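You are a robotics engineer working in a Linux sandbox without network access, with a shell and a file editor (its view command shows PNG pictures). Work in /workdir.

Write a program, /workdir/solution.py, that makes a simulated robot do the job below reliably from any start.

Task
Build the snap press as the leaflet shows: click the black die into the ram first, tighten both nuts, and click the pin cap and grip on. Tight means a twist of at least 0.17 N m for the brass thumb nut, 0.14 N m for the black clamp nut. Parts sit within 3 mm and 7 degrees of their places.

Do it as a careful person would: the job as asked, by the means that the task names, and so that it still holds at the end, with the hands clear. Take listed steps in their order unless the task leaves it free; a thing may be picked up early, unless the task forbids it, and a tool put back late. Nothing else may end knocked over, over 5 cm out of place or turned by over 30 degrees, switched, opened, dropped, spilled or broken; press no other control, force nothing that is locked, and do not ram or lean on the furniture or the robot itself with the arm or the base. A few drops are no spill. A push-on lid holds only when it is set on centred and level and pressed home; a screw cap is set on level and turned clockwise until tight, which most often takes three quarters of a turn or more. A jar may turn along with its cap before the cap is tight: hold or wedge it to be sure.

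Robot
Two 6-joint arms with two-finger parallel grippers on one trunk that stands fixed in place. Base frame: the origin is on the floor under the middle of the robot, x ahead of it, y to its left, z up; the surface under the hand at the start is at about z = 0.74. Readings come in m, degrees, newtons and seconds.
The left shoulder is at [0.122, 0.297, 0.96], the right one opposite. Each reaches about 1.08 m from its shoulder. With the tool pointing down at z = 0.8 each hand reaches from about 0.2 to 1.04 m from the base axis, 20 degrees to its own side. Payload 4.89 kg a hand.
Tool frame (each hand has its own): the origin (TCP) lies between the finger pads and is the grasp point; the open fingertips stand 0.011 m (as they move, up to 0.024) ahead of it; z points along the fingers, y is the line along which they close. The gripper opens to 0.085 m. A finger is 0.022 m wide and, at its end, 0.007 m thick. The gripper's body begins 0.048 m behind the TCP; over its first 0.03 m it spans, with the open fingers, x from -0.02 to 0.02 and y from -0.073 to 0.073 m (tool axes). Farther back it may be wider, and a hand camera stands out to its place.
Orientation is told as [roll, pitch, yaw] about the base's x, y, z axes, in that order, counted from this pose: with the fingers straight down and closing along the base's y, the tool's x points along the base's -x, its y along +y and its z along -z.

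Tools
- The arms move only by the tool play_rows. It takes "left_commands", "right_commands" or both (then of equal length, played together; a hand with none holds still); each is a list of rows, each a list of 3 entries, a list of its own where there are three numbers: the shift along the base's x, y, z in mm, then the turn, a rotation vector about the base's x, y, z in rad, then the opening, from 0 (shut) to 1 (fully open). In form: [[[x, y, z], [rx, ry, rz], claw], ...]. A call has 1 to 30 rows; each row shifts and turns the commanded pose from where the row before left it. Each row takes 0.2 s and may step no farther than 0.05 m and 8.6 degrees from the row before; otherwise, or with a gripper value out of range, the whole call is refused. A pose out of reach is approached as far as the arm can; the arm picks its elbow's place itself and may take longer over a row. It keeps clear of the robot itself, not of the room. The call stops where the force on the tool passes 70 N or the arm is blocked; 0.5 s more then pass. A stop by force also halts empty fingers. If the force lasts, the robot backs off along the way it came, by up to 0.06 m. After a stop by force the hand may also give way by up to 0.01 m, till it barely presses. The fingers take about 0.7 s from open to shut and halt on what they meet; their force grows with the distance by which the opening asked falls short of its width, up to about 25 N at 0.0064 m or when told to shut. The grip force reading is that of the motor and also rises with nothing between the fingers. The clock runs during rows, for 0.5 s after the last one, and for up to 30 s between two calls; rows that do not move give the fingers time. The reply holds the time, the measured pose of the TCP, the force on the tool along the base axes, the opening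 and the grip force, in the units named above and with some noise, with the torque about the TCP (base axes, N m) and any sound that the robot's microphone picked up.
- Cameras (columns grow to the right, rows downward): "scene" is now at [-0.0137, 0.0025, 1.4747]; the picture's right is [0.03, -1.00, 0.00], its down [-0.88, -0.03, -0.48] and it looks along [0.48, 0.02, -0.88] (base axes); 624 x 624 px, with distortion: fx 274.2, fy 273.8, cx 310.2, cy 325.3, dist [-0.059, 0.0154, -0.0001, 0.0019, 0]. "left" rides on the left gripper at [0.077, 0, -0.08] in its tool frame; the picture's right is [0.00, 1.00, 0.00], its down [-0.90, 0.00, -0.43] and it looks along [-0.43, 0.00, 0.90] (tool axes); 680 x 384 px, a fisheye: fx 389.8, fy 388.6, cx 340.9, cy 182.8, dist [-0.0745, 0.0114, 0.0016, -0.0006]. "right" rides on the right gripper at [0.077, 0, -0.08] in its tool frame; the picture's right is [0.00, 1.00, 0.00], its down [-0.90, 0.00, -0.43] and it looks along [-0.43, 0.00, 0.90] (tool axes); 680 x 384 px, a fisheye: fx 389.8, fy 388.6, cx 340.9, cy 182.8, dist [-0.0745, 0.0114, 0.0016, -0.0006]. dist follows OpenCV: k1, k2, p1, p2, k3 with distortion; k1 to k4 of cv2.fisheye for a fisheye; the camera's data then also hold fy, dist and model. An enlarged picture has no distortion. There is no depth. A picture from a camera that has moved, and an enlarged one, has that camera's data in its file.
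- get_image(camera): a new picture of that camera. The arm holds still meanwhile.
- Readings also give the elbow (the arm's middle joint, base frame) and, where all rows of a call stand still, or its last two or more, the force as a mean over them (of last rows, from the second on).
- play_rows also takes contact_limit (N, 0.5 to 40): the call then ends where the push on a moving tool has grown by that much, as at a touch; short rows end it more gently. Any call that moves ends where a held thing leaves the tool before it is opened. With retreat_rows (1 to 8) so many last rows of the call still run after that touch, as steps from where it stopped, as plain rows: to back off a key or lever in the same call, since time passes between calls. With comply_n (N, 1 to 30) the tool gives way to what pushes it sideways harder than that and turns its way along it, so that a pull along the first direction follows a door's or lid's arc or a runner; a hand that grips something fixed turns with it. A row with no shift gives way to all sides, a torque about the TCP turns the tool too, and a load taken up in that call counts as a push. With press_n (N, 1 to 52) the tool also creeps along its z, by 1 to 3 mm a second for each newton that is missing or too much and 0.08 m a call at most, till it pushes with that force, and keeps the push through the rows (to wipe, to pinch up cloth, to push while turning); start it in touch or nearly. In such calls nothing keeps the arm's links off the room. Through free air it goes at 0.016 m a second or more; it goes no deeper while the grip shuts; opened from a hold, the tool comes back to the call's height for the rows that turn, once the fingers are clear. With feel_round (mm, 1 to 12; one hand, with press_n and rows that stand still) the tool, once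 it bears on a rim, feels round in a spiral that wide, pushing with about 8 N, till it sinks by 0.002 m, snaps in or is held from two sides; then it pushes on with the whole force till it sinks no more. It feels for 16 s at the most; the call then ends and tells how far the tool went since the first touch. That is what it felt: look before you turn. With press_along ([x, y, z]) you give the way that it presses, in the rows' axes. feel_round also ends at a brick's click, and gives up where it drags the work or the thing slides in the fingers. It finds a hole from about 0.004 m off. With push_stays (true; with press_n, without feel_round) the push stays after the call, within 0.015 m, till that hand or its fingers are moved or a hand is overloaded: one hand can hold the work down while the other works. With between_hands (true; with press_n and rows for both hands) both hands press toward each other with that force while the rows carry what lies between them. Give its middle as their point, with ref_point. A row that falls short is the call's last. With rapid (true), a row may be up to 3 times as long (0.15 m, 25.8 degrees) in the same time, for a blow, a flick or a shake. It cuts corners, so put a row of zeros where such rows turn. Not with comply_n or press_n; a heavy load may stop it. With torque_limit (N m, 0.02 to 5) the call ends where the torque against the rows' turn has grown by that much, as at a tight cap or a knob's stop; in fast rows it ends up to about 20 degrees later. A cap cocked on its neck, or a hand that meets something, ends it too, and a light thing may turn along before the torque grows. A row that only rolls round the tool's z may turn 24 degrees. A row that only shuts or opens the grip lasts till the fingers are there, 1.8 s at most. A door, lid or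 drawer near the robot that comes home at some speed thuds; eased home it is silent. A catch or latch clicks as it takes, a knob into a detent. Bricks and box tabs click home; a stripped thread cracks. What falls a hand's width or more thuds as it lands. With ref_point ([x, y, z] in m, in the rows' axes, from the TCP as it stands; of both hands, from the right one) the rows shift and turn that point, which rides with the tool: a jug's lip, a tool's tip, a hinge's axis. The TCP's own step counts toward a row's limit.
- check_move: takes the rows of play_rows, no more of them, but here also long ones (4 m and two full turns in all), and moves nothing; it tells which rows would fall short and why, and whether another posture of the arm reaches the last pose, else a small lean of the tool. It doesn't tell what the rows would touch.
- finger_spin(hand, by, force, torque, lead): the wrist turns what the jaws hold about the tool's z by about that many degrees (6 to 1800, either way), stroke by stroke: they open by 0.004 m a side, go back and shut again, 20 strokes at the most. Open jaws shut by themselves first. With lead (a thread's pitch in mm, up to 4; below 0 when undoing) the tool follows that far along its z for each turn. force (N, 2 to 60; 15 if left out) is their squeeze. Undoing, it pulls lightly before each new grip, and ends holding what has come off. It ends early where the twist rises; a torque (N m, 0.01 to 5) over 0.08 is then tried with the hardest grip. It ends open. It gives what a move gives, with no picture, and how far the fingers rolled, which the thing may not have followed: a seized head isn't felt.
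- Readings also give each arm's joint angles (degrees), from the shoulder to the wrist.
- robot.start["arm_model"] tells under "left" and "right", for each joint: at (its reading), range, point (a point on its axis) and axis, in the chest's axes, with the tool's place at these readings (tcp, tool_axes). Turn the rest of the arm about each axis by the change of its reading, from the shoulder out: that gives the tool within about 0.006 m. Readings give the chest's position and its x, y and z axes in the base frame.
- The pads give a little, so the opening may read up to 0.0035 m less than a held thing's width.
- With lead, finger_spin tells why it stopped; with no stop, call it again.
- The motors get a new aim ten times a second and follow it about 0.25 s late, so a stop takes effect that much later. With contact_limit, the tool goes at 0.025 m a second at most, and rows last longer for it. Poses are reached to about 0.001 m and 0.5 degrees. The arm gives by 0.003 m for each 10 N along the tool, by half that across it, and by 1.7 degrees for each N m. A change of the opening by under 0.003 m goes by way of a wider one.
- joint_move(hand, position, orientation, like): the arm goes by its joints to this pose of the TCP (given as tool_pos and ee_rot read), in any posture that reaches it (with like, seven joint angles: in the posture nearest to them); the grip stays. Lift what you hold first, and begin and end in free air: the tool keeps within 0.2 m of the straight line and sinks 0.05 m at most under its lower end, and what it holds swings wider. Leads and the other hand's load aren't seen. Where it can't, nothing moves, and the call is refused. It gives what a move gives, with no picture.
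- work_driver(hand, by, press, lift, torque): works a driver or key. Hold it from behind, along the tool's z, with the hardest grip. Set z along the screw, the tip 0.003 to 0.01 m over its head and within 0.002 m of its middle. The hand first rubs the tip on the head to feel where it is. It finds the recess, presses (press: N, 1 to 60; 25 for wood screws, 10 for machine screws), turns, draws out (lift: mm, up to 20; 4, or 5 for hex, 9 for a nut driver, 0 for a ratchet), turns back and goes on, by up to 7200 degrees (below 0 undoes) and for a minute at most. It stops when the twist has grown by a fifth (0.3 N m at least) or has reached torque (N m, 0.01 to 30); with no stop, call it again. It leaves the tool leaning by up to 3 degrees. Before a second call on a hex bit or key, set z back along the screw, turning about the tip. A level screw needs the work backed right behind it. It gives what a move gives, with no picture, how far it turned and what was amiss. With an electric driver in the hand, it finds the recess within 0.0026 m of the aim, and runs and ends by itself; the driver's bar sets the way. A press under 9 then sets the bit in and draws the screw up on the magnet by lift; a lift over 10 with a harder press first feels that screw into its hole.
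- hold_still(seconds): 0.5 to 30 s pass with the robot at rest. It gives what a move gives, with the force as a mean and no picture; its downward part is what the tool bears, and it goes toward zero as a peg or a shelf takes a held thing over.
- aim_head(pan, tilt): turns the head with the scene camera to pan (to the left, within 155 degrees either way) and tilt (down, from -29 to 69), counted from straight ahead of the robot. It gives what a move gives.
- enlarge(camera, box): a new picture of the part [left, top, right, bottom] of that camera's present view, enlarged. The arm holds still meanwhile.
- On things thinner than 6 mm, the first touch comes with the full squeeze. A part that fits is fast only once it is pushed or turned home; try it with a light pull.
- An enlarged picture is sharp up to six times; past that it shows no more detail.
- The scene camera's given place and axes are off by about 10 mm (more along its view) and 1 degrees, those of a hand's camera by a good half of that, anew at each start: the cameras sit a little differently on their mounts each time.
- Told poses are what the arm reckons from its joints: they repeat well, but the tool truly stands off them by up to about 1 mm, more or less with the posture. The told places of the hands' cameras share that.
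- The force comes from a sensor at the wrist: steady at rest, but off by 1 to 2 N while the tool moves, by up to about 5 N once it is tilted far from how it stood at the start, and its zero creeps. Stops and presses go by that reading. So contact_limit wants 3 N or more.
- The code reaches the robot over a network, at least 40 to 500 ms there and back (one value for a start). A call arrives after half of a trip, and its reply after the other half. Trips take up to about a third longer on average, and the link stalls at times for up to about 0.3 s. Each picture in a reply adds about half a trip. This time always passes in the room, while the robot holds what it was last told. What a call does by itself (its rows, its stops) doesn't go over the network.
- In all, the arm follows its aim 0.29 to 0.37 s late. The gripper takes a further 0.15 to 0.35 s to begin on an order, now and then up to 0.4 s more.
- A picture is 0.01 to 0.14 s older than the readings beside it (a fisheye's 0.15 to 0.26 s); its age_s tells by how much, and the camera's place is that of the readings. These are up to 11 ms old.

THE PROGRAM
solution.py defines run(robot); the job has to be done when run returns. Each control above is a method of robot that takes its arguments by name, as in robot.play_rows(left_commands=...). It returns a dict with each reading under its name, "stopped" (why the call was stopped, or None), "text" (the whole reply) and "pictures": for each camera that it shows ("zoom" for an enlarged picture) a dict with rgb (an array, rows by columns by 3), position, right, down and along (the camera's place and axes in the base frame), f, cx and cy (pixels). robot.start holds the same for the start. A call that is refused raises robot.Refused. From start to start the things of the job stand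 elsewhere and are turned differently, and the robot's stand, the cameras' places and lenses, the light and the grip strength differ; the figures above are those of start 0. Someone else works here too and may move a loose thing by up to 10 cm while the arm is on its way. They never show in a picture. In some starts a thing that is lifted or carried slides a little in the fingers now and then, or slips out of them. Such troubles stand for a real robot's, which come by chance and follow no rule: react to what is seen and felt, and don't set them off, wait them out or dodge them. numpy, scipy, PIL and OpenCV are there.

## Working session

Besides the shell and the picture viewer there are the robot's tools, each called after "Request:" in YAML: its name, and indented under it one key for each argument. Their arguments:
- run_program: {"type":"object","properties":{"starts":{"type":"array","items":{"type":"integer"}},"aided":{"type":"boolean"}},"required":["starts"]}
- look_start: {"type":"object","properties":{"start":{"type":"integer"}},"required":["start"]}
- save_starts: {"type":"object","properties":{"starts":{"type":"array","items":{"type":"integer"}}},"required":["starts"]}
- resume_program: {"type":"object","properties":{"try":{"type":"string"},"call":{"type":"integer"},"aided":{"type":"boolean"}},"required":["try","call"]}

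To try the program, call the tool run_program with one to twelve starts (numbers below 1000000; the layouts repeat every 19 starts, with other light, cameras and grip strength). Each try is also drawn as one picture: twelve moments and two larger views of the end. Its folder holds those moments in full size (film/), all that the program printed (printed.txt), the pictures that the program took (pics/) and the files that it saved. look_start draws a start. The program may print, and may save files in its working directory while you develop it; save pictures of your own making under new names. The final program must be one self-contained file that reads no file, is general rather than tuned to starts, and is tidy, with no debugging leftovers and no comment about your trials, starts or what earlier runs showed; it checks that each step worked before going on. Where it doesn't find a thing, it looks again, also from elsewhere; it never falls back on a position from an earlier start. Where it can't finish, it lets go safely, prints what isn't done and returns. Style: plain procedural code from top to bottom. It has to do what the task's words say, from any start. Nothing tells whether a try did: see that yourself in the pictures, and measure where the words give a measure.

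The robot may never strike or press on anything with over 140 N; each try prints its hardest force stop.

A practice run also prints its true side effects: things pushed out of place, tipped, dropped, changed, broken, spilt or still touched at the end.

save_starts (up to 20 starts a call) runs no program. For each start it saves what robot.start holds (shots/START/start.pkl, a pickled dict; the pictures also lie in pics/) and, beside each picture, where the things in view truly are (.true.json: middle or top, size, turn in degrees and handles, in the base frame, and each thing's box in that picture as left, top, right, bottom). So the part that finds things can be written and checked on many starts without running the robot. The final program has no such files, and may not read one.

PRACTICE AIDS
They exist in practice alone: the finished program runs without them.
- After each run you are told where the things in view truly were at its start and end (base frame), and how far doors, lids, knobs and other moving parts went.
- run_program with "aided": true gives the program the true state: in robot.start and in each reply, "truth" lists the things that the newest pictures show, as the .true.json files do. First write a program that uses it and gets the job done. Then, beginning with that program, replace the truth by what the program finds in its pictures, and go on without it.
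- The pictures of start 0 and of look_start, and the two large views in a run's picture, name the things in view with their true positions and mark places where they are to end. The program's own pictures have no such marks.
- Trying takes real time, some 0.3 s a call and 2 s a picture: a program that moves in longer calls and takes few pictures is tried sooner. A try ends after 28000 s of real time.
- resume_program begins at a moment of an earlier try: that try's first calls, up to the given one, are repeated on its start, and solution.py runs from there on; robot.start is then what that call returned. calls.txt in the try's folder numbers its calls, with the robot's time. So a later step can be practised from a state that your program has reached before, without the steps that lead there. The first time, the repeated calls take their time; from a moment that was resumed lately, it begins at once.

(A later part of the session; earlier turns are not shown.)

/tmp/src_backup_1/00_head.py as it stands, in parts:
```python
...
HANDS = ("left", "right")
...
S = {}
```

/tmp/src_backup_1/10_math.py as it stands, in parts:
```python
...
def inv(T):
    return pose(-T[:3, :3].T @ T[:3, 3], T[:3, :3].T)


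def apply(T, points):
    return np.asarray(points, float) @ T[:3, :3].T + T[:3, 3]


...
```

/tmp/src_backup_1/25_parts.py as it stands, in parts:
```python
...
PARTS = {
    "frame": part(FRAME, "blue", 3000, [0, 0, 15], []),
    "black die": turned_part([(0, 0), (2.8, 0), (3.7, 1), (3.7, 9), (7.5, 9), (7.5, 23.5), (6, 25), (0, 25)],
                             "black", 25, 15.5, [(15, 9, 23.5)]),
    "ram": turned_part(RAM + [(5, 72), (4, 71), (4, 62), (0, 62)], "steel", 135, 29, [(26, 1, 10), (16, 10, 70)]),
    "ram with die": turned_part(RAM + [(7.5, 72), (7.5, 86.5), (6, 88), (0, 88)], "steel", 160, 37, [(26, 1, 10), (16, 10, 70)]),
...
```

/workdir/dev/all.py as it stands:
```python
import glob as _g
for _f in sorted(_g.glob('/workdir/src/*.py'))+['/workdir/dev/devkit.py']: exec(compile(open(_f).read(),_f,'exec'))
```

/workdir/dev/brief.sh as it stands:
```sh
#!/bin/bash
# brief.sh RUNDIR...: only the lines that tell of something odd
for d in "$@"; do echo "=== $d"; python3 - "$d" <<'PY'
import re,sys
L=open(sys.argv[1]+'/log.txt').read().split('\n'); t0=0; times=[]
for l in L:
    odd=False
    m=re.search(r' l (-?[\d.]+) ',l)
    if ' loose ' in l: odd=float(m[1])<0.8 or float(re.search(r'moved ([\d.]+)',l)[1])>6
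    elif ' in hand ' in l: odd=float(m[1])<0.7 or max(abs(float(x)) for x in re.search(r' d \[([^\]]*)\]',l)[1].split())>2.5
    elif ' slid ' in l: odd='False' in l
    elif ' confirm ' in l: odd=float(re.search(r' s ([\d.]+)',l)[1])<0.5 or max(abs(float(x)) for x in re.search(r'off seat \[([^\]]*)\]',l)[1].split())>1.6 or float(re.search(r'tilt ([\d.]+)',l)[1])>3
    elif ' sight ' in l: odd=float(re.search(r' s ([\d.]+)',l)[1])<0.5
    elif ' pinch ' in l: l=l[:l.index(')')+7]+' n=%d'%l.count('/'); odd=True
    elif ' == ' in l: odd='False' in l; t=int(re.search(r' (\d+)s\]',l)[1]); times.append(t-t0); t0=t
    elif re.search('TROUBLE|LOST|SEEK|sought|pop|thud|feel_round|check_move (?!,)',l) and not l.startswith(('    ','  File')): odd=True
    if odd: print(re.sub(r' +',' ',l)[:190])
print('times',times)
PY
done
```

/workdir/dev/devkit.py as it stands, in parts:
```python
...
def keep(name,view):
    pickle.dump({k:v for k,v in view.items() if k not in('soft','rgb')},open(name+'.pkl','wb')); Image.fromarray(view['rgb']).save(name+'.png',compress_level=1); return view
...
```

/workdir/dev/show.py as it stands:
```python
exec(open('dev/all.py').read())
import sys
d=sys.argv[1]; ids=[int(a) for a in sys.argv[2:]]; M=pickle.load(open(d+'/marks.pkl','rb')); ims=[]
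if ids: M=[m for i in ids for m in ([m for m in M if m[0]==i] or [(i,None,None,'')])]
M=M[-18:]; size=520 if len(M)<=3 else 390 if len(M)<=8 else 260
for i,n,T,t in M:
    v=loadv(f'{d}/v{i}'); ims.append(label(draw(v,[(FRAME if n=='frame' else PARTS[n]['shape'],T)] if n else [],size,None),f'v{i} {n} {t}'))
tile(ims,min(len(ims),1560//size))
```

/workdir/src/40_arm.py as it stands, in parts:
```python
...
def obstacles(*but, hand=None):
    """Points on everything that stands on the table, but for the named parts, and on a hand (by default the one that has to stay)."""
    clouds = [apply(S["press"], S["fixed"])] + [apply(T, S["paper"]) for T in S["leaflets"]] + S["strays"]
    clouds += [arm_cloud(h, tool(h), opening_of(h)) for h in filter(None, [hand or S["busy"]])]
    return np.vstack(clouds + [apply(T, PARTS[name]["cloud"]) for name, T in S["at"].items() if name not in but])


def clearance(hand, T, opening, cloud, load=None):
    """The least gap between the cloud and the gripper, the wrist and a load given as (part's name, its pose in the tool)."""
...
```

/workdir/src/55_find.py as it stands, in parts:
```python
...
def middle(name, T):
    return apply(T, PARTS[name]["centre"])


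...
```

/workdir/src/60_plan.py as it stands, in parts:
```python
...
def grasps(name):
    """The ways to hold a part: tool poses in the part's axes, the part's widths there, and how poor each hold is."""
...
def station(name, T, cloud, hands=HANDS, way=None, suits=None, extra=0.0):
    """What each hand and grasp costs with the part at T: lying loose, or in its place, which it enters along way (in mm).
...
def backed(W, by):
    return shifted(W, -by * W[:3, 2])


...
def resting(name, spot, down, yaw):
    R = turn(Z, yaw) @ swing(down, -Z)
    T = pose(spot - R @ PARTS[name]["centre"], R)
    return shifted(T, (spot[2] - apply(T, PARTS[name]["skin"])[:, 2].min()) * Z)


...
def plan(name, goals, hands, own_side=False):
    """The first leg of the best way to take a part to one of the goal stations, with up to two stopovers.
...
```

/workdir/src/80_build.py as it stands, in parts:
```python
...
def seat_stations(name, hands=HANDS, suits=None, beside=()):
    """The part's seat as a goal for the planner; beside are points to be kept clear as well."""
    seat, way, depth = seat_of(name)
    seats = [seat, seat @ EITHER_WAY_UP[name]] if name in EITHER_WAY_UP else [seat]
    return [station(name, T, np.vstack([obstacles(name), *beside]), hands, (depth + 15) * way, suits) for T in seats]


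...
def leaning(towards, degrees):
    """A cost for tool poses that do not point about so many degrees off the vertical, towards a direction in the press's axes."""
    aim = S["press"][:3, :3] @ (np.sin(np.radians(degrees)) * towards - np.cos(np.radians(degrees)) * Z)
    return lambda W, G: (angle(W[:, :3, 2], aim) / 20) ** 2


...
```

```bash
cd /workdir; python3 dev/show.py runs/044_start1 55 56 62 63 64 65; grep -h 'confirm spring\|slid spring' runs/04[34]_*/log.txt | sed 's/  */ /g' | cut -c1-140
```

```text
 [329 778s] slid spring True off [ 0.77 -0.39 -0.79] origin [-48.37 0.22 107.6 ] load [ 0.05 -0.01 0.95]
 [332 782s] confirm spring v54 s 0.79 n 163 [-49.05 0.68 107.66] off seat [ 0.07 0.07 -0.73] tilt 0.1 yaw -14.5
 [390 849s] slid spring True off [ 0.03 -0.27 -0.13] origin [-49.6 1.26 109.36] load [ 0.57 -0.24 1.07]
 [393 852s] confirm spring v71 s 0.81 n 172 [-49.98 1.78 109.44] off seat [-0.27 0.3 -0.05] tilt 0.4 yaw 14.6
 [335 789s] slid spring True off [-0.11 -0.16 -1.14] origin [-49.4 0.64 107.21] load [ 0.15 -0.16 0.7 ]
 [338 793s] confirm spring v55 s 0.85 n 172 [-49.96 0.46 107.84] off seat [-0.68 -0.4 -0.51] tilt 0.2 yaw 0.7
 [342 871s] slid spring True off [-0.65 -0.09 -2.14] origin [-49.46 -1.76 107.58] load [-0.08 0.27 -0.08]
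 [345 875s] confirm spring v56 s 0.84 n 144 [-50.75 -1.24 107.52] off seat [-1.88 0.41 -2.2 ] tilt 0.3 yaw -14.9
 [352 910s] slid spring True off [ 0.41 -0.26 -0.77] origin [-49.65 -0.97 107.91] load [-0.15 0.16 0.01]
 [355 914s] confirm spring v57 s 0.86 n 144 [-50.44 -1.13 107.85] off seat [-0.31 -0.43 -0.83] tilt 0.3 yaw -14.8
 [316 747s] slid spring True off [-0.6 0.15 -0.55] origin [-50.18 0.68 107.82] load [-0.45 0.19 1.46]
 [319 750s] confirm spring v51 s 0.84 n 170 [-50.27 0.95 108.26] off seat [-0.95 0.46 -0.13] tilt 1.1 yaw -14.8
 [320 777s] slid spring True off [-0.15 -0.07 -0.18] origin [-49.75 -0.29 108.06] load [-0.13 0.29 0.74]
 [323 780s] confirm spring v51 s 0.85 n 170 [-49.04 -0.81 108.76] off seat [ 0.37 -0.51 0.51] tilt 0.9 yaw 4.0
 [316 782s] slid spring True off [ 0.23 0.41 -0.99] origin [-49.37 0.63 107.81] load [-0.24 0.15 2.21]
 [319 786s] confirm spring v51 s 0.87 n 146 [-49.98 0.97 107.68] off seat [-0.26 0.73 -1.12] tilt 0.5 yaw -14.8
 [342 853s] slid spring True off [-0.19 -0.09 -1.21] origin [-50.33 -1.79 107.65] load [-0.34 -0.3 -0.91]
 [345 857s] confirm spring v60 s 0.83 n 146 [-50.67 -2.32 107.63] off seat [-0.52 -0.57 -1.23] tilt 0.2 yaw 15.1
 [426 1120s] slid spring True off [-0.27 0.37 -0.13] origin [-49.44 0.18 107.48] load [0.55 0.34 0.45]
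 [429 1125s] confirm spring v76 s 0.77 n 134 [-49.3 -0.29 107.4 ] off seat [-0.26 -0.05 -0.21] tilt 0.6 yaw 0.3
```

View /workdir/pics/a.png

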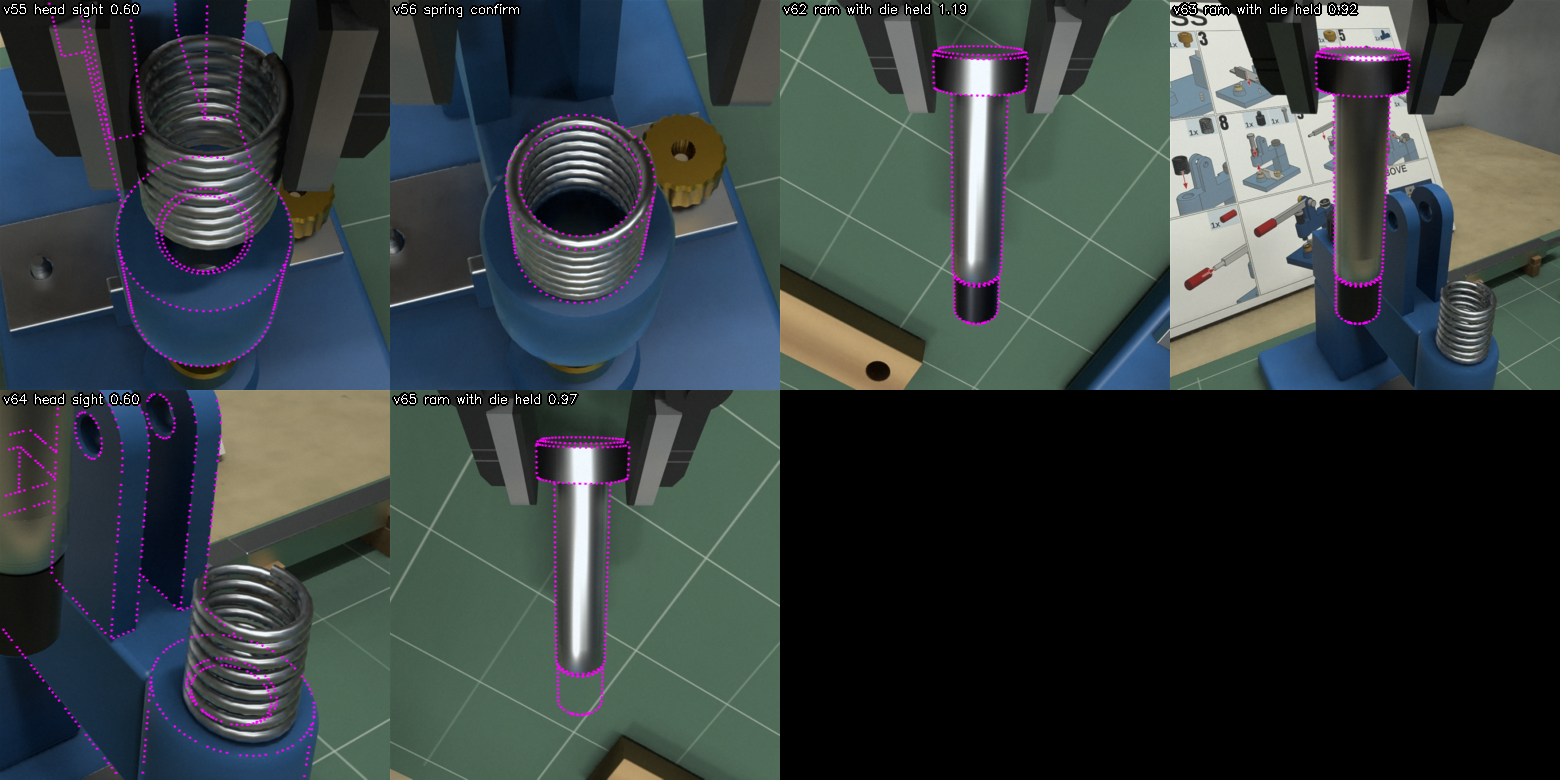

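```bash
cd /workdir; dev/brief.sh runs/044_start{6,9,10,7,18} | grep -v 'moved [6-9]\.\|pinch' | awk '!/check_move/ || c++<3' | cut -c1-180 | awk '/=== /{n=0} n++<32'
```

```text
=== runs/044_start6
 [47 92s] SEEK ['edge guide']
 [61 112s] sought {'edge guide': ([-80.0, 398.0, 2.0], 3, 1.08)}
 [101 192s] confirm brass die v35 s 0.74 n 206 [-50.02 -1.65 17.9 ] off seat [-0.05 -1.67 -0.1 ] tilt 0.2 yaw 45.3
 [184 475s] confirm thumb nut v45 s 0.82 n 178 [ -7.57 -43.86 21.78] off seat [-0.56 -1.85 0.78] tilt 0.0 yaw 17.9
 [256 615s] sight frame v54 s 0.48 n 157 d seat [ 0.74 0.37 -0.02] [0. 0.01 0.01]
 [298 767s] confirm clamp nut v55 s 0.65 n 218 [ 50.8 -1.95 110.73] off seat [ 0.76 -1.99 0.73] tilt 0.4 yaw 54.4
 [352 880s] loose ram with die v61 l 0.73 moved 1.6 [-0.78 -1.2 0.11] at [-219.71 198.41 -8.85] tilt 0.1
 [357 889s] in hand ram with die v62 l 0.59 mid [ 2.96 -0.66 18.47] d [ 0.4 -0.66 -1.47] [-0.28 0.14 -0.49] op 15.8 Fz -3.9 tool [-0.01 -0.59 0.67]
LOST cap 11.2
 [431 1070s] SEEK ['cap']
 [442 1080s] sought {'cap': ([-131.0, -256.0, 10.0], 90, 1.08)}
TROUBLE 533 the left hand finds no clear way
TROUBLE 707 the cap does not go into its place
TROUBLE 861 the cap does not go into its place
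 [876 1840s] == 12 click the cap on the pin False
times [113, 34, 47, 48, 235, 52, 57, 183, 51, 38, 121, 275, 586]
=== runs/044_start9
 [47 97s] SEEK ['edge guide']
 [61 116s] sought {'edge guide': ([-191.0, 377.0, -2.0], 7, 1.21)}
 [111 213s] check_move uld fall short: row 2, 3, 4, 5, 6, 7, 8, 9, 10, 11, 12, 13, 14, 15, 16, 17, 18, 19, 20, 21, 22, 23, 24 (row 2: the arm would meet the robot's body; short by 
 [112 213s] check_move ld fall short: row 2, 3, 4, 5, 6, 7, 8, 9, 10, 11, 12, 13, 14, 15, 16, 17, 18, 19, 20, 21, 22, 23, 24 (row 2: the arm would meet the robot's body; short by 0
 [113 213s] check_move ld fall short: row 2, 3, 4, 5, 6, 7, 8, 9, 10, 11, 12, 13, 14, 15, 16, 17, 18, 19, 20, 21, 22, 23, 24 (row 2: the arm would meet the robot's body; short by 0
 [126 258s] play_rows left {'press_n': 10, 'press_along': [-0.0001, 0.0002, -1.0], 'feel_round': 3} at [-39.07 -0.66 56.7 ] F [-0.52 1.98 -1.96] M [-0.12 0.11 -0.2 ] op 44.0 {}
 [126 258s] slid edge guide False off [-0.07 -0.19 10.54] origin [-7.02 -0.72 25.5 ] load [-0.52 0.5 0.2 ]
 [137 292s] play_rows left {'press_n': 10, 'press_along': [-0.0002, 0.0, -1.0], 'feel_round': 3} at [-39.97 -0.86 59.6 ] F [-0.15 2.41 -1.84] M [-0.14 0.08 -0.26] op 44.0 {}
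 [137 292s] slid edge guide False off [-0.58 -0.37 13.96] origin [-7.61 -0.94 28.9 ] load [-0.02 -0.17 0.63]
 [146 321s] play_rows left {'press_n': 10, 'press_along': [-0.0001, -0.0, -1.0], 'feel_round': 3} at [-39.07 -0.36 55.5 ] F [-0.41 1.96 -2.45] M [-0.11 0.02 -0.2 ] op 44.0 {}
 [146 321s] slid edge guide False off [-0.06 0.23 9.62] origin [-6.9 -0.49 24.6 ] load [-0.51 -0.3 -0.4 ]
 [157 353s] play_rows left {'press_n': 10, 'press_along': [-0.0002, 0.0001, -1.0], 'feel_round': 3} at [-39.17 -0.56 57.4 ] F [-0.26 1.91 -1.93] M [-0.12 0.05 -0.25] op 44.0 {}
 [157 353s] slid edge guide False off [ 0.02 -0.27 12.02] origin [-6.76 -0.76 26.99] load [-0.31 -0.08 1.02]
 [167 383s] play_rows left {'press_n': 10, 'press_along': [-0.0002, 0.0002, -1.0], 'feel_round': 3} at [-38.77 -0.56 59.3 ] F [ 0.14 2.07 -2.22] M [-0.09 0.09 -0.18] op 44.0 {}
 [167 383s] slid edge guide False off [ 0.56 -0.1 14.18] origin [-6.25 -0.8 29.15] load [-0.08 -0.13 0.25]
 [176 413s] play_rows left {'press_n': 10, 'press_along': [-0.0002, -0.0, -1.0], 'feel_round': 3} at [-39.37 -0.36 60.6 ] F [-0.03 2.31 -2.17] M [-0.09 0.09 -0.18] op 44.0 {}
 [176 413s] slid edge guide False off [-0.01 -0.22 15.51] origin [-6.94 -0.91 30.46] load [-0.19 0.2 0.34]
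TROUBLE 177 the edge guide does not go into its place
times [118, 36, 38, 301, 251, 57, 60, 162, 55, 49, 114, 215, 74, 100]
=== runs/044_start10
 [368 948s] play_rows left {'contact_limit': 7} at [ 2.76 164.59 35.13] F [ 0.7 -0.8 1.4] M [0.01 0.12 0.1 ] op 15.6 {'stopped': 'stopped in row 7 (left hand): the force on the too
 [371 952s] loose ram with die v61 l 0.67 moved 1.8 [-1.71 -0.03 -0.3 ] at [ 40.28 186.13 19.83] tilt 92.6
TROUBLE 371 a latch came undone as the ram with die was set down
 [378 973s] loose ram with die v62 l 0.68 moved 1.1 [ 0.87 -0.35 0.09] at [ 41.08 185.89 19.93] tilt 92.7
 [383 981s] in hand ram with die v63 l 0.55 mid [13.35 -0.47 17.07] d [11.45 -0.47 1.62] [-0.12 -5.44 -0.22] op 15.6 Fz 0.4 tool [-0.13 0.01 0.15]
 [386 990s] in hand ram with die v64 l 1.22 mid [ 8.44 -0.83 23.34] d [-4.9 -0.36 6.28] [-0.14 3.81 -0.15] op 15.6 Fz -5.3 tool [ 0.22 -0.17 -0.59]
 [625 1513s] confirm cap v102 s 0.92 n 126 [-12.97 16.29 156.25] off seat [0.44 2.06 0.85] tilt 0.7 yaw -75.7
times [99, 93, 40, 45, 260, 56, 55, 174, 53, 41, 246, 286, 67, 52]
=== runs/044_start7
TROUBLE 68 no hand can take the brass die to its place
TROUBLE 70 no hand can take the brass die to its place
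TROUBLE 70 no hand can take the brass die to its place
 [71 145s] == 2 put the brass die in the anvil False
times [94, 37, 14]
=== runs/044_start18
 [62 117s] loose black die v20 l 0.91 moved 108.6 [ 23.63 -87.42 -8.35] at [140.51 80.91 -1.48] tilt 90.1
TROUBLE 62 no hand can take the black die to its place
TROUBLE 65 no hand can take the black die to its place
TROUBLE 65 no hand can take the black die to its place
 [66 133s] == 1 click the black die into the ram False
times [92, 41]
```

```bash
cd /workdir; cat > dev/why.py <<'EOF'
exec(open('/workdir/dev/all.py').read())
def load(p):
    S.clear(); S.update(pickle.load(open(p,'rb'))); S.setdefault('barred',[])
def local(T): return apply(inv(S['press']),T[:3,3])
def loose_options(name,n=6):
    cloud=obstacles(name); st=station(name,S['at'][name],cloud); G,widths,poor=grasps(name)
    idx=np.argwhere(np.isfinite(st['cost'])); print(name,'at',local(S['at'][name]),'axis',S['at'][name][:3,2],'finite',len(idx),'leaflet',[local(T) for T in S['leaflets']])
    out=[]
    for h,g,s in idx[np.random.default_rng(0).permutation(len(idx))[:1500]]:
        W=st['spins'][s]@G[g]; out.append((min(clearance(HANDS[h],T,widths[g]+14,cloud) for T in (W,backed(W,14),backed(W,35))),clearance(HANDS[h],W,widths[g]+5,cloud),HANDS[h],W[:3,2].round(2),W[:3,1].round(2),round(float(st['cost'][h,g,s]+poor[g]),1)))
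    for o in sorted(out,key=lambda o:-o[0])[:n]: print('  %.1f %.1f'%o[:2],*o[2:])
EOF
cat > /tmp/d3.py <<'EOF'
exec(open('/workdir/dev/why.py').read())
load('runs/044_start7/trouble68.state'); loose_options('brass die')
load('runs/044_start18/trouble62.state'); loose_options('black die')
load('runs/044_start2/trouble375.state'); loose_options('pin'); print({n:local(T).round() for n,T in S['at'].items()})
EOF
python3 /tmp/d3.py; grep -A14 'TROUBLE 375' runs/044_start2/log.txt | cut -c1-150 | grep -v '^     '; python3 dev/show.py runs/044_start18 17 19 20
```

```text
brass die at [152.33  75.03  15.02] axis [ 0.  0. -1.] finite 1584 leaflet [array([174.27,  26.83,  -9.  ])]
  8.0 9.0 right [ 0.26  0.   -0.97] [0. 1. 0.] 3.2
  8.0 9.0 left [ 0.26  0.   -0.97] [0. 1. 0.] 3.1
  7.1 6.0 right [ 0.48  0.13 -0.87] [ 0.26 -0.97  0.  ] 4.9
  7.1 6.0 left [ 0.48  0.13 -0.87] [ 0.26 -0.97  0.  ] 4.0
  6.9 4.5 right [ 0.48  0.13 -0.87] [ 0.26 -0.97  0.  ] 4.5
  6.9 4.5 left [ 0.48  0.13 -0.87] [ 0.26 -0.97  0.  ] 3.6
black die at [140.51  80.91  -1.48] axis [-0.05  1.   -0.  ] finite 0 leaflet [array([170.54,   5.47,  -9.  ])]
pin at [ -30. -176.   18.] axis [-0. -1.  0.] finite 2359 leaflet [array([150.84,  53.56,  -9.  ])]
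  2.8 1.5 right [ 0.    0.5  -0.87] [-1.  0.  0.] 4.1
  2.8 1.5 right [ 0.    0.5  -0.87] [ 1. -0. -0.] 3.8
  2.2 0.0 right [ 0.    0.5  -0.87] [-1.  0.  0.] 3.0
  2.2 0.0 right [ 0.    0.5  -0.87] [-1.  0.  0.] 4.5
  2.2 0.0 right [ 0.    0.5  -0.87] [ 1. -0. -0.] 2.7
  2.2 0.0 right [ 0.    0.5  -0.87] [ 1. -0. -0.] 4.2
{'lever': array([  70., -110.,   22.]), 'pin': array([ -30., -176.,   18.]), 'cap': array([-107., -407.,    0.]), 'grip': array([  27., -259.,    0.]), 'brass die': array([-50.,   0.,  18.]), 'edge guide': array([-8., -0., 17.]), 'thumb nut': array([ -8., -42.,  22.]), 'head': array([-49.,  -0.,  74.]), 'clamp nut': array([ 50.,  -0., 111.]), 'spring': array([-49.,  -1., 109.]), 'ram with die': array([-50.,  -1., 146.])}
TROUBLE 375 no hand can take the pin to its place
Traceback (most recent call last):
  File "solution.py", line 2140, in attempt
    try: action(); return True
  File "solution.py", line 1928, in hinge_lever
    W = bring("pin", pin_goals, pick=False)[1]
  File "solution.py", line 1581, in bring
    hand, g, W, then, last = plan(name, goals(), [hand for hand in HANDS if hand != S["busy"]], bool(S["busy"]) or not pick)
  File "solution.py", line 2073, in plan
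    t=time.time(); r=_plan(name,*a); note('plan',name,S['last plan'],'%.1fs'%(time.time()-t)); return r
  File "solution.py", line 1383, in plan
```

```bash
cd /workdir; cat >> dev/why.py <<'EOF'
def deep(name,goals,own=False,hands=HANDS):
    t=time.time(); keep={}
    import builtins
    global stopovers,station,look_into
    _so,_li=stopovers,look_into; n=[0]
    def so(*a): keep['stops']=_so(*a); return keep['stops']
    def li(name,place,h,g): n[0]+=1; keep.setdefault('first',place); return _li(name,place,h,g)
    stopovers,look_into=so,li
    try: plan(name,goals,hands,own); print('plan',S['last plan'])
    except RuntimeError as e: print(e)
    stopovers,look_into=_so,_li
    print('looks',n[0],'%.1fs'%(time.time()-t),'goal finite',[np.isfinite(g['best']).sum(1) for g in goals])
    if 'first' in keep:
        st=keep['first']; print('start finite',np.isfinite(st['best']).sum(1),'sure',len(st['sure']))
        for p in keep.get('stops',[])[::max(1,len(keep.get('stops',[]))//14)]: print('  stop',local(p['spins'][0]).round(),p['spins'][0][:3,2].round(1),np.isfinite(p['best']).sum(1),'with start',np.isfinite(p['best']+st['best']).sum(1),'with goal',np.isfinite(p['best']+goals[0]['best']).sum(1))
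EOF
cat > /tmp/d3.py <<'EOF'
exec(open('/workdir/dev/why.py').read())
load('runs/044_start7/trouble68.state'); print(PARTS['brass die']['rests']); deep('brass die',seat_stations('brass die'))
load('runs/044_start2/trouble375.state'); deep('pin',seat_stations("pin", ["right"], leaning(Y, 40)),True)
EOF
python3 /tmp/d3.py
```

```text
[array([0., 0., 1.]), array([ 1.,  0., -0.]), array([ 0.88,  0.  , -0.47]), array([ 0.,  0., -1.])]
no hand can take the brass die to its place
looks 0 1.6s goal finite [array([528, 528])]
no hand can take the pin to its place
looks 6016 24.5s goal finite [array([   0, 2512])]
start finite [449   0] sure 1910
  stop [-25. 163.   3.] [1.  0.  0.2] [379 341] with start [0 0] with goal [  0 339]
  stop [ 13. 125.   3.] [0.  1.  0.2] [364 364] with start [0 0] with goal [  0 362]
  stop [ 51. 163.   3.] [-1.   0.   0.2] [364 345] with start [0 0] with goal [  0 343]
  stop [ 13. 201.   3.] [-0.  -1.   0.2] [364 363] with start [0 0] with goal [  0 361]
  stop [ 13. 163.  54.] [ 0.  0. -1.] [811 811] with start [0 0] with goal [  0 811]
  stop [-136. -170.    3.] [0.5 0.9 0.2] [344 364] with start [0 0] with goal [  0 362]
  stop [ -84. -156.    3.] [-0.9  0.5  0.2] [325 379] with start [0 0] with goal [  0 377]
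  stop [ -98. -104.    3.] [-0.5 -0.9  0.2] [339 370] with start [0 0] with goal [  0 368]
  stop [-150. -118.    3.] [ 0.9 -0.5  0.2] [299 364] with start [0 0] with goal [  0 362]
  stop [-50. 274.   3.] [0.9 0.5 0.2] [364 249] with start [0 0] with goal [  0 248]
  stop [  2. 260.   3.] [-0.5  0.9  0.2] [364 364] with start [0 0] with goal [  0 362]
  stop [ 16. 312.   3.] [-0.9 -0.5  0.2] [364 240] with start [0 0] with goal [  0 238]
  stop [-36. 326.   3.] [ 0.5 -0.9  0.2] [364 363] with start [0 0] with goal [  0 361]
  stop [-155. -297.    3.] [1.  0.  0.2] [  0 279] with start [0 0] with goal [  0 277]
  stop [-117. -335.    3.] [0.  1.  0.2] [ 39 364] with start [0 0] with goal [  0 362]
  stop [ -79. -297.    3.] [-1.   0.   0.2] [  0 286] with start [0 0] with goal [  0 284]
  stop [-117. -259.    3.] [-0.  -1.   0.2] [  9 379] with start [0 0] with goal [  0 377]
  stop [-117. -297.   54.] [ 0.  0. -1.] [ 46 811] with start [0 0] with goal [  0 811]
```

```bash
cd /workdir; cat > /tmp/d3.py <<'EOF'
exec(open('/workdir/dev/why.py').read())
load('runs/044_start7/trouble68.state')
for name in ('brass die','black die','cap','thumb nut','clamp nut','grip','ram','pin'):
    cloud=obstacles(name); G,w,poor=grasps(name); lean=np.round(np.degrees(np.arccos(G[:,2,2].clip(-1,1)))).astype(int)
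    print(name,len(G))
    for down in PARTS[name]['rests']:
        T=resting(name,np.array([450,300,749.3]),down,0); points=apply(T,PARTS[name]['skin']); foot=points[points[:,2]<750]
        st=station(name,T,cloud); c=st['best'].min(0)+poor
        print('  ',down.round(2),'tippy %.1f'%((middle(name,T)[2]-749.3)/max(np.ptp(foot[:,:2],axis=0).max(),1)),{int(l):round(float(c[lean==l].min()),1) for l in np.unique(lean) if np.isfinite(c[lean==l].min())})
EOF
python3 /tmp/d3.py
```

```text
brass die 1302
   [0. 0. 1.] tippy 0.4 {0: 1.8, 15: 2.5, 30: 3.2, 45: 3.8, 60: 4.5}
   [ 1.  0. -0.] tippy 1.0 {30: 7.0, 45: 5.1, 60: 3.8, 75: 1.5, 90: 0.9, 105: 1.0, 120: 1.8, 135: 2.4, 150: 3.3}
   [ 0.88  0.   -0.47] tippy 0.8 {60: 6.5, 75: 4.8, 90: 3.2, 105: 1.4, 120: 0.8, 135: 1.0, 150: 1.6, 165: 2.5, 180: 3.5}
   [ 0.  0. -1.] tippy 1.9 {120: 2.8, 135: 1.9, 150: 1.3, 165: 0.9, 180: 0.9}
black die 1510
   [1. 0. 0.] tippy 0.5 {30: 8.3, 45: 6.5, 60: 5.4, 75: 2.2, 90: 0.7, 105: 1.7, 120: 3.3, 135: 3.8, 150: 4.4}
   [0. 0. 1.] tippy 0.8 {0: 1.0, 15: 1.4, 30: 1.8, 45: 2.5, 60: 3.4}
   [ 0.  0. -1.] tippy 2.8 {120: 2.2, 135: 1.3, 150: 0.7, 165: 0.3, 180: 0.3}
cap 1545
   [0. 0. 1.] tippy 0.5 {0: 0.8, 15: 1.2, 30: 1.6, 45: 2.2, 60: 3.1}
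   [ 0.  0. -1.] tippy 0.4 {120: 3.7, 135: 2.9, 150: 2.1, 165: 1.5, 180: 1.1}
   [ 1.  0. -0.] tippy 0.7 {30: 6.9, 45: 5.1, 60: 3.8, 75: 1.2, 90: 0.3, 105: 0.7, 120: 1.5, 135: 2.5, 150: 3.2}
thumb nut 1264
   [0. 0. 1.] tippy 0.3 {0: 2.1, 15: 3.0, 30: 3.7, 45: 4.2, 60: 4.8}
   [ 0.  0. -1.] tippy 0.7 {120: 3.4, 135: 2.7, 150: 1.9, 165: 1.3, 180: 1.1}
   [ 1.  0. -0.] tippy 1.2 {30: 7.0, 45: 5.2, 60: 3.9, 75: 1.6, 90: 1.1, 105: 1.1, 120: 1.8, 135: 2.5, 150: 3.4}
   [ 0.81  0.   -0.59] tippy 1.5 {75: 5.4, 90: 4.4, 105: 2.4, 120: 1.3, 135: 1.0, 150: 1.4, 165: 2.1, 180: 3.0}
clamp nut 1302
   [0. 0. 1.] tippy 0.3 {0: 1.8, 15: 2.5, 30: 3.2, 45: 3.8, 60: 4.5}
   [ 0.  0. -1.] tippy 0.4 {120: 3.4, 135: 2.6, 150: 1.8, 165: 1.3, 180: 1.0}
   [ 1.  0. -0.] tippy 1.4 {30: 6.5, 45: 4.5, 60: 3.4, 75: 1.4, 90: 0.9, 105: 0.9, 120: 1.3, 135: 1.9, 150: 2.9}
grip 1526
   [1. 0. 0.] tippy 0.2 {30: 6.4, 45: 4.4, 60: 2.4, 75: 0.8, 90: 0.2, 105: 0.2, 120: 0.8, 135: 1.8, 150: 2.9}
   [0. 0. 1.] tippy 1.5 {0: 0.4, 15: 0.4, 30: 0.8, 45: 1.4, 60: 2.2}
   [ 0.  0. -1.] tippy 1.3 {120: 2.2, 135: 1.4, 150: 0.8, 165: 0.4, 180: 0.4}
ram 1946
   [1.   0.   0.08] tippy 0.2 {30: 6.9, 45: 4.5, 60: 2.5, 75: 0.7, 90: 0.2, 105: 0.7, 120: 1.6, 135: 2.2}
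   [ 0.  0. -1.] tippy 1.2 {120: 2.2, 135: 1.4, 150: 1.2, 165: 0.8, 180: 0.8}
   [0. 0. 1.] tippy 3.1 {0: 2.0, 15: 2.0, 30: 2.4, 45: 1.7, 60: 2.3}
pin 2709
   [ 0.99  0.   -0.17] tippy 0.3 {45: 5.8, 60: 4.5, 75: 2.2, 90: 0.6, 105: 0.2, 120: 0.8, 135: 1.8, 150: 2.5}
   [0. 0. 1.] tippy 0.9 {0: 0.5, 15: 0.6, 30: 0.9, 45: 1.5, 60: 2.3}
   [ 0.  0. -1.] tippy 8.4 {120: 2.2, 135: 1.4, 150: 0.7, 165: 0.4, 180: 0.4}
```

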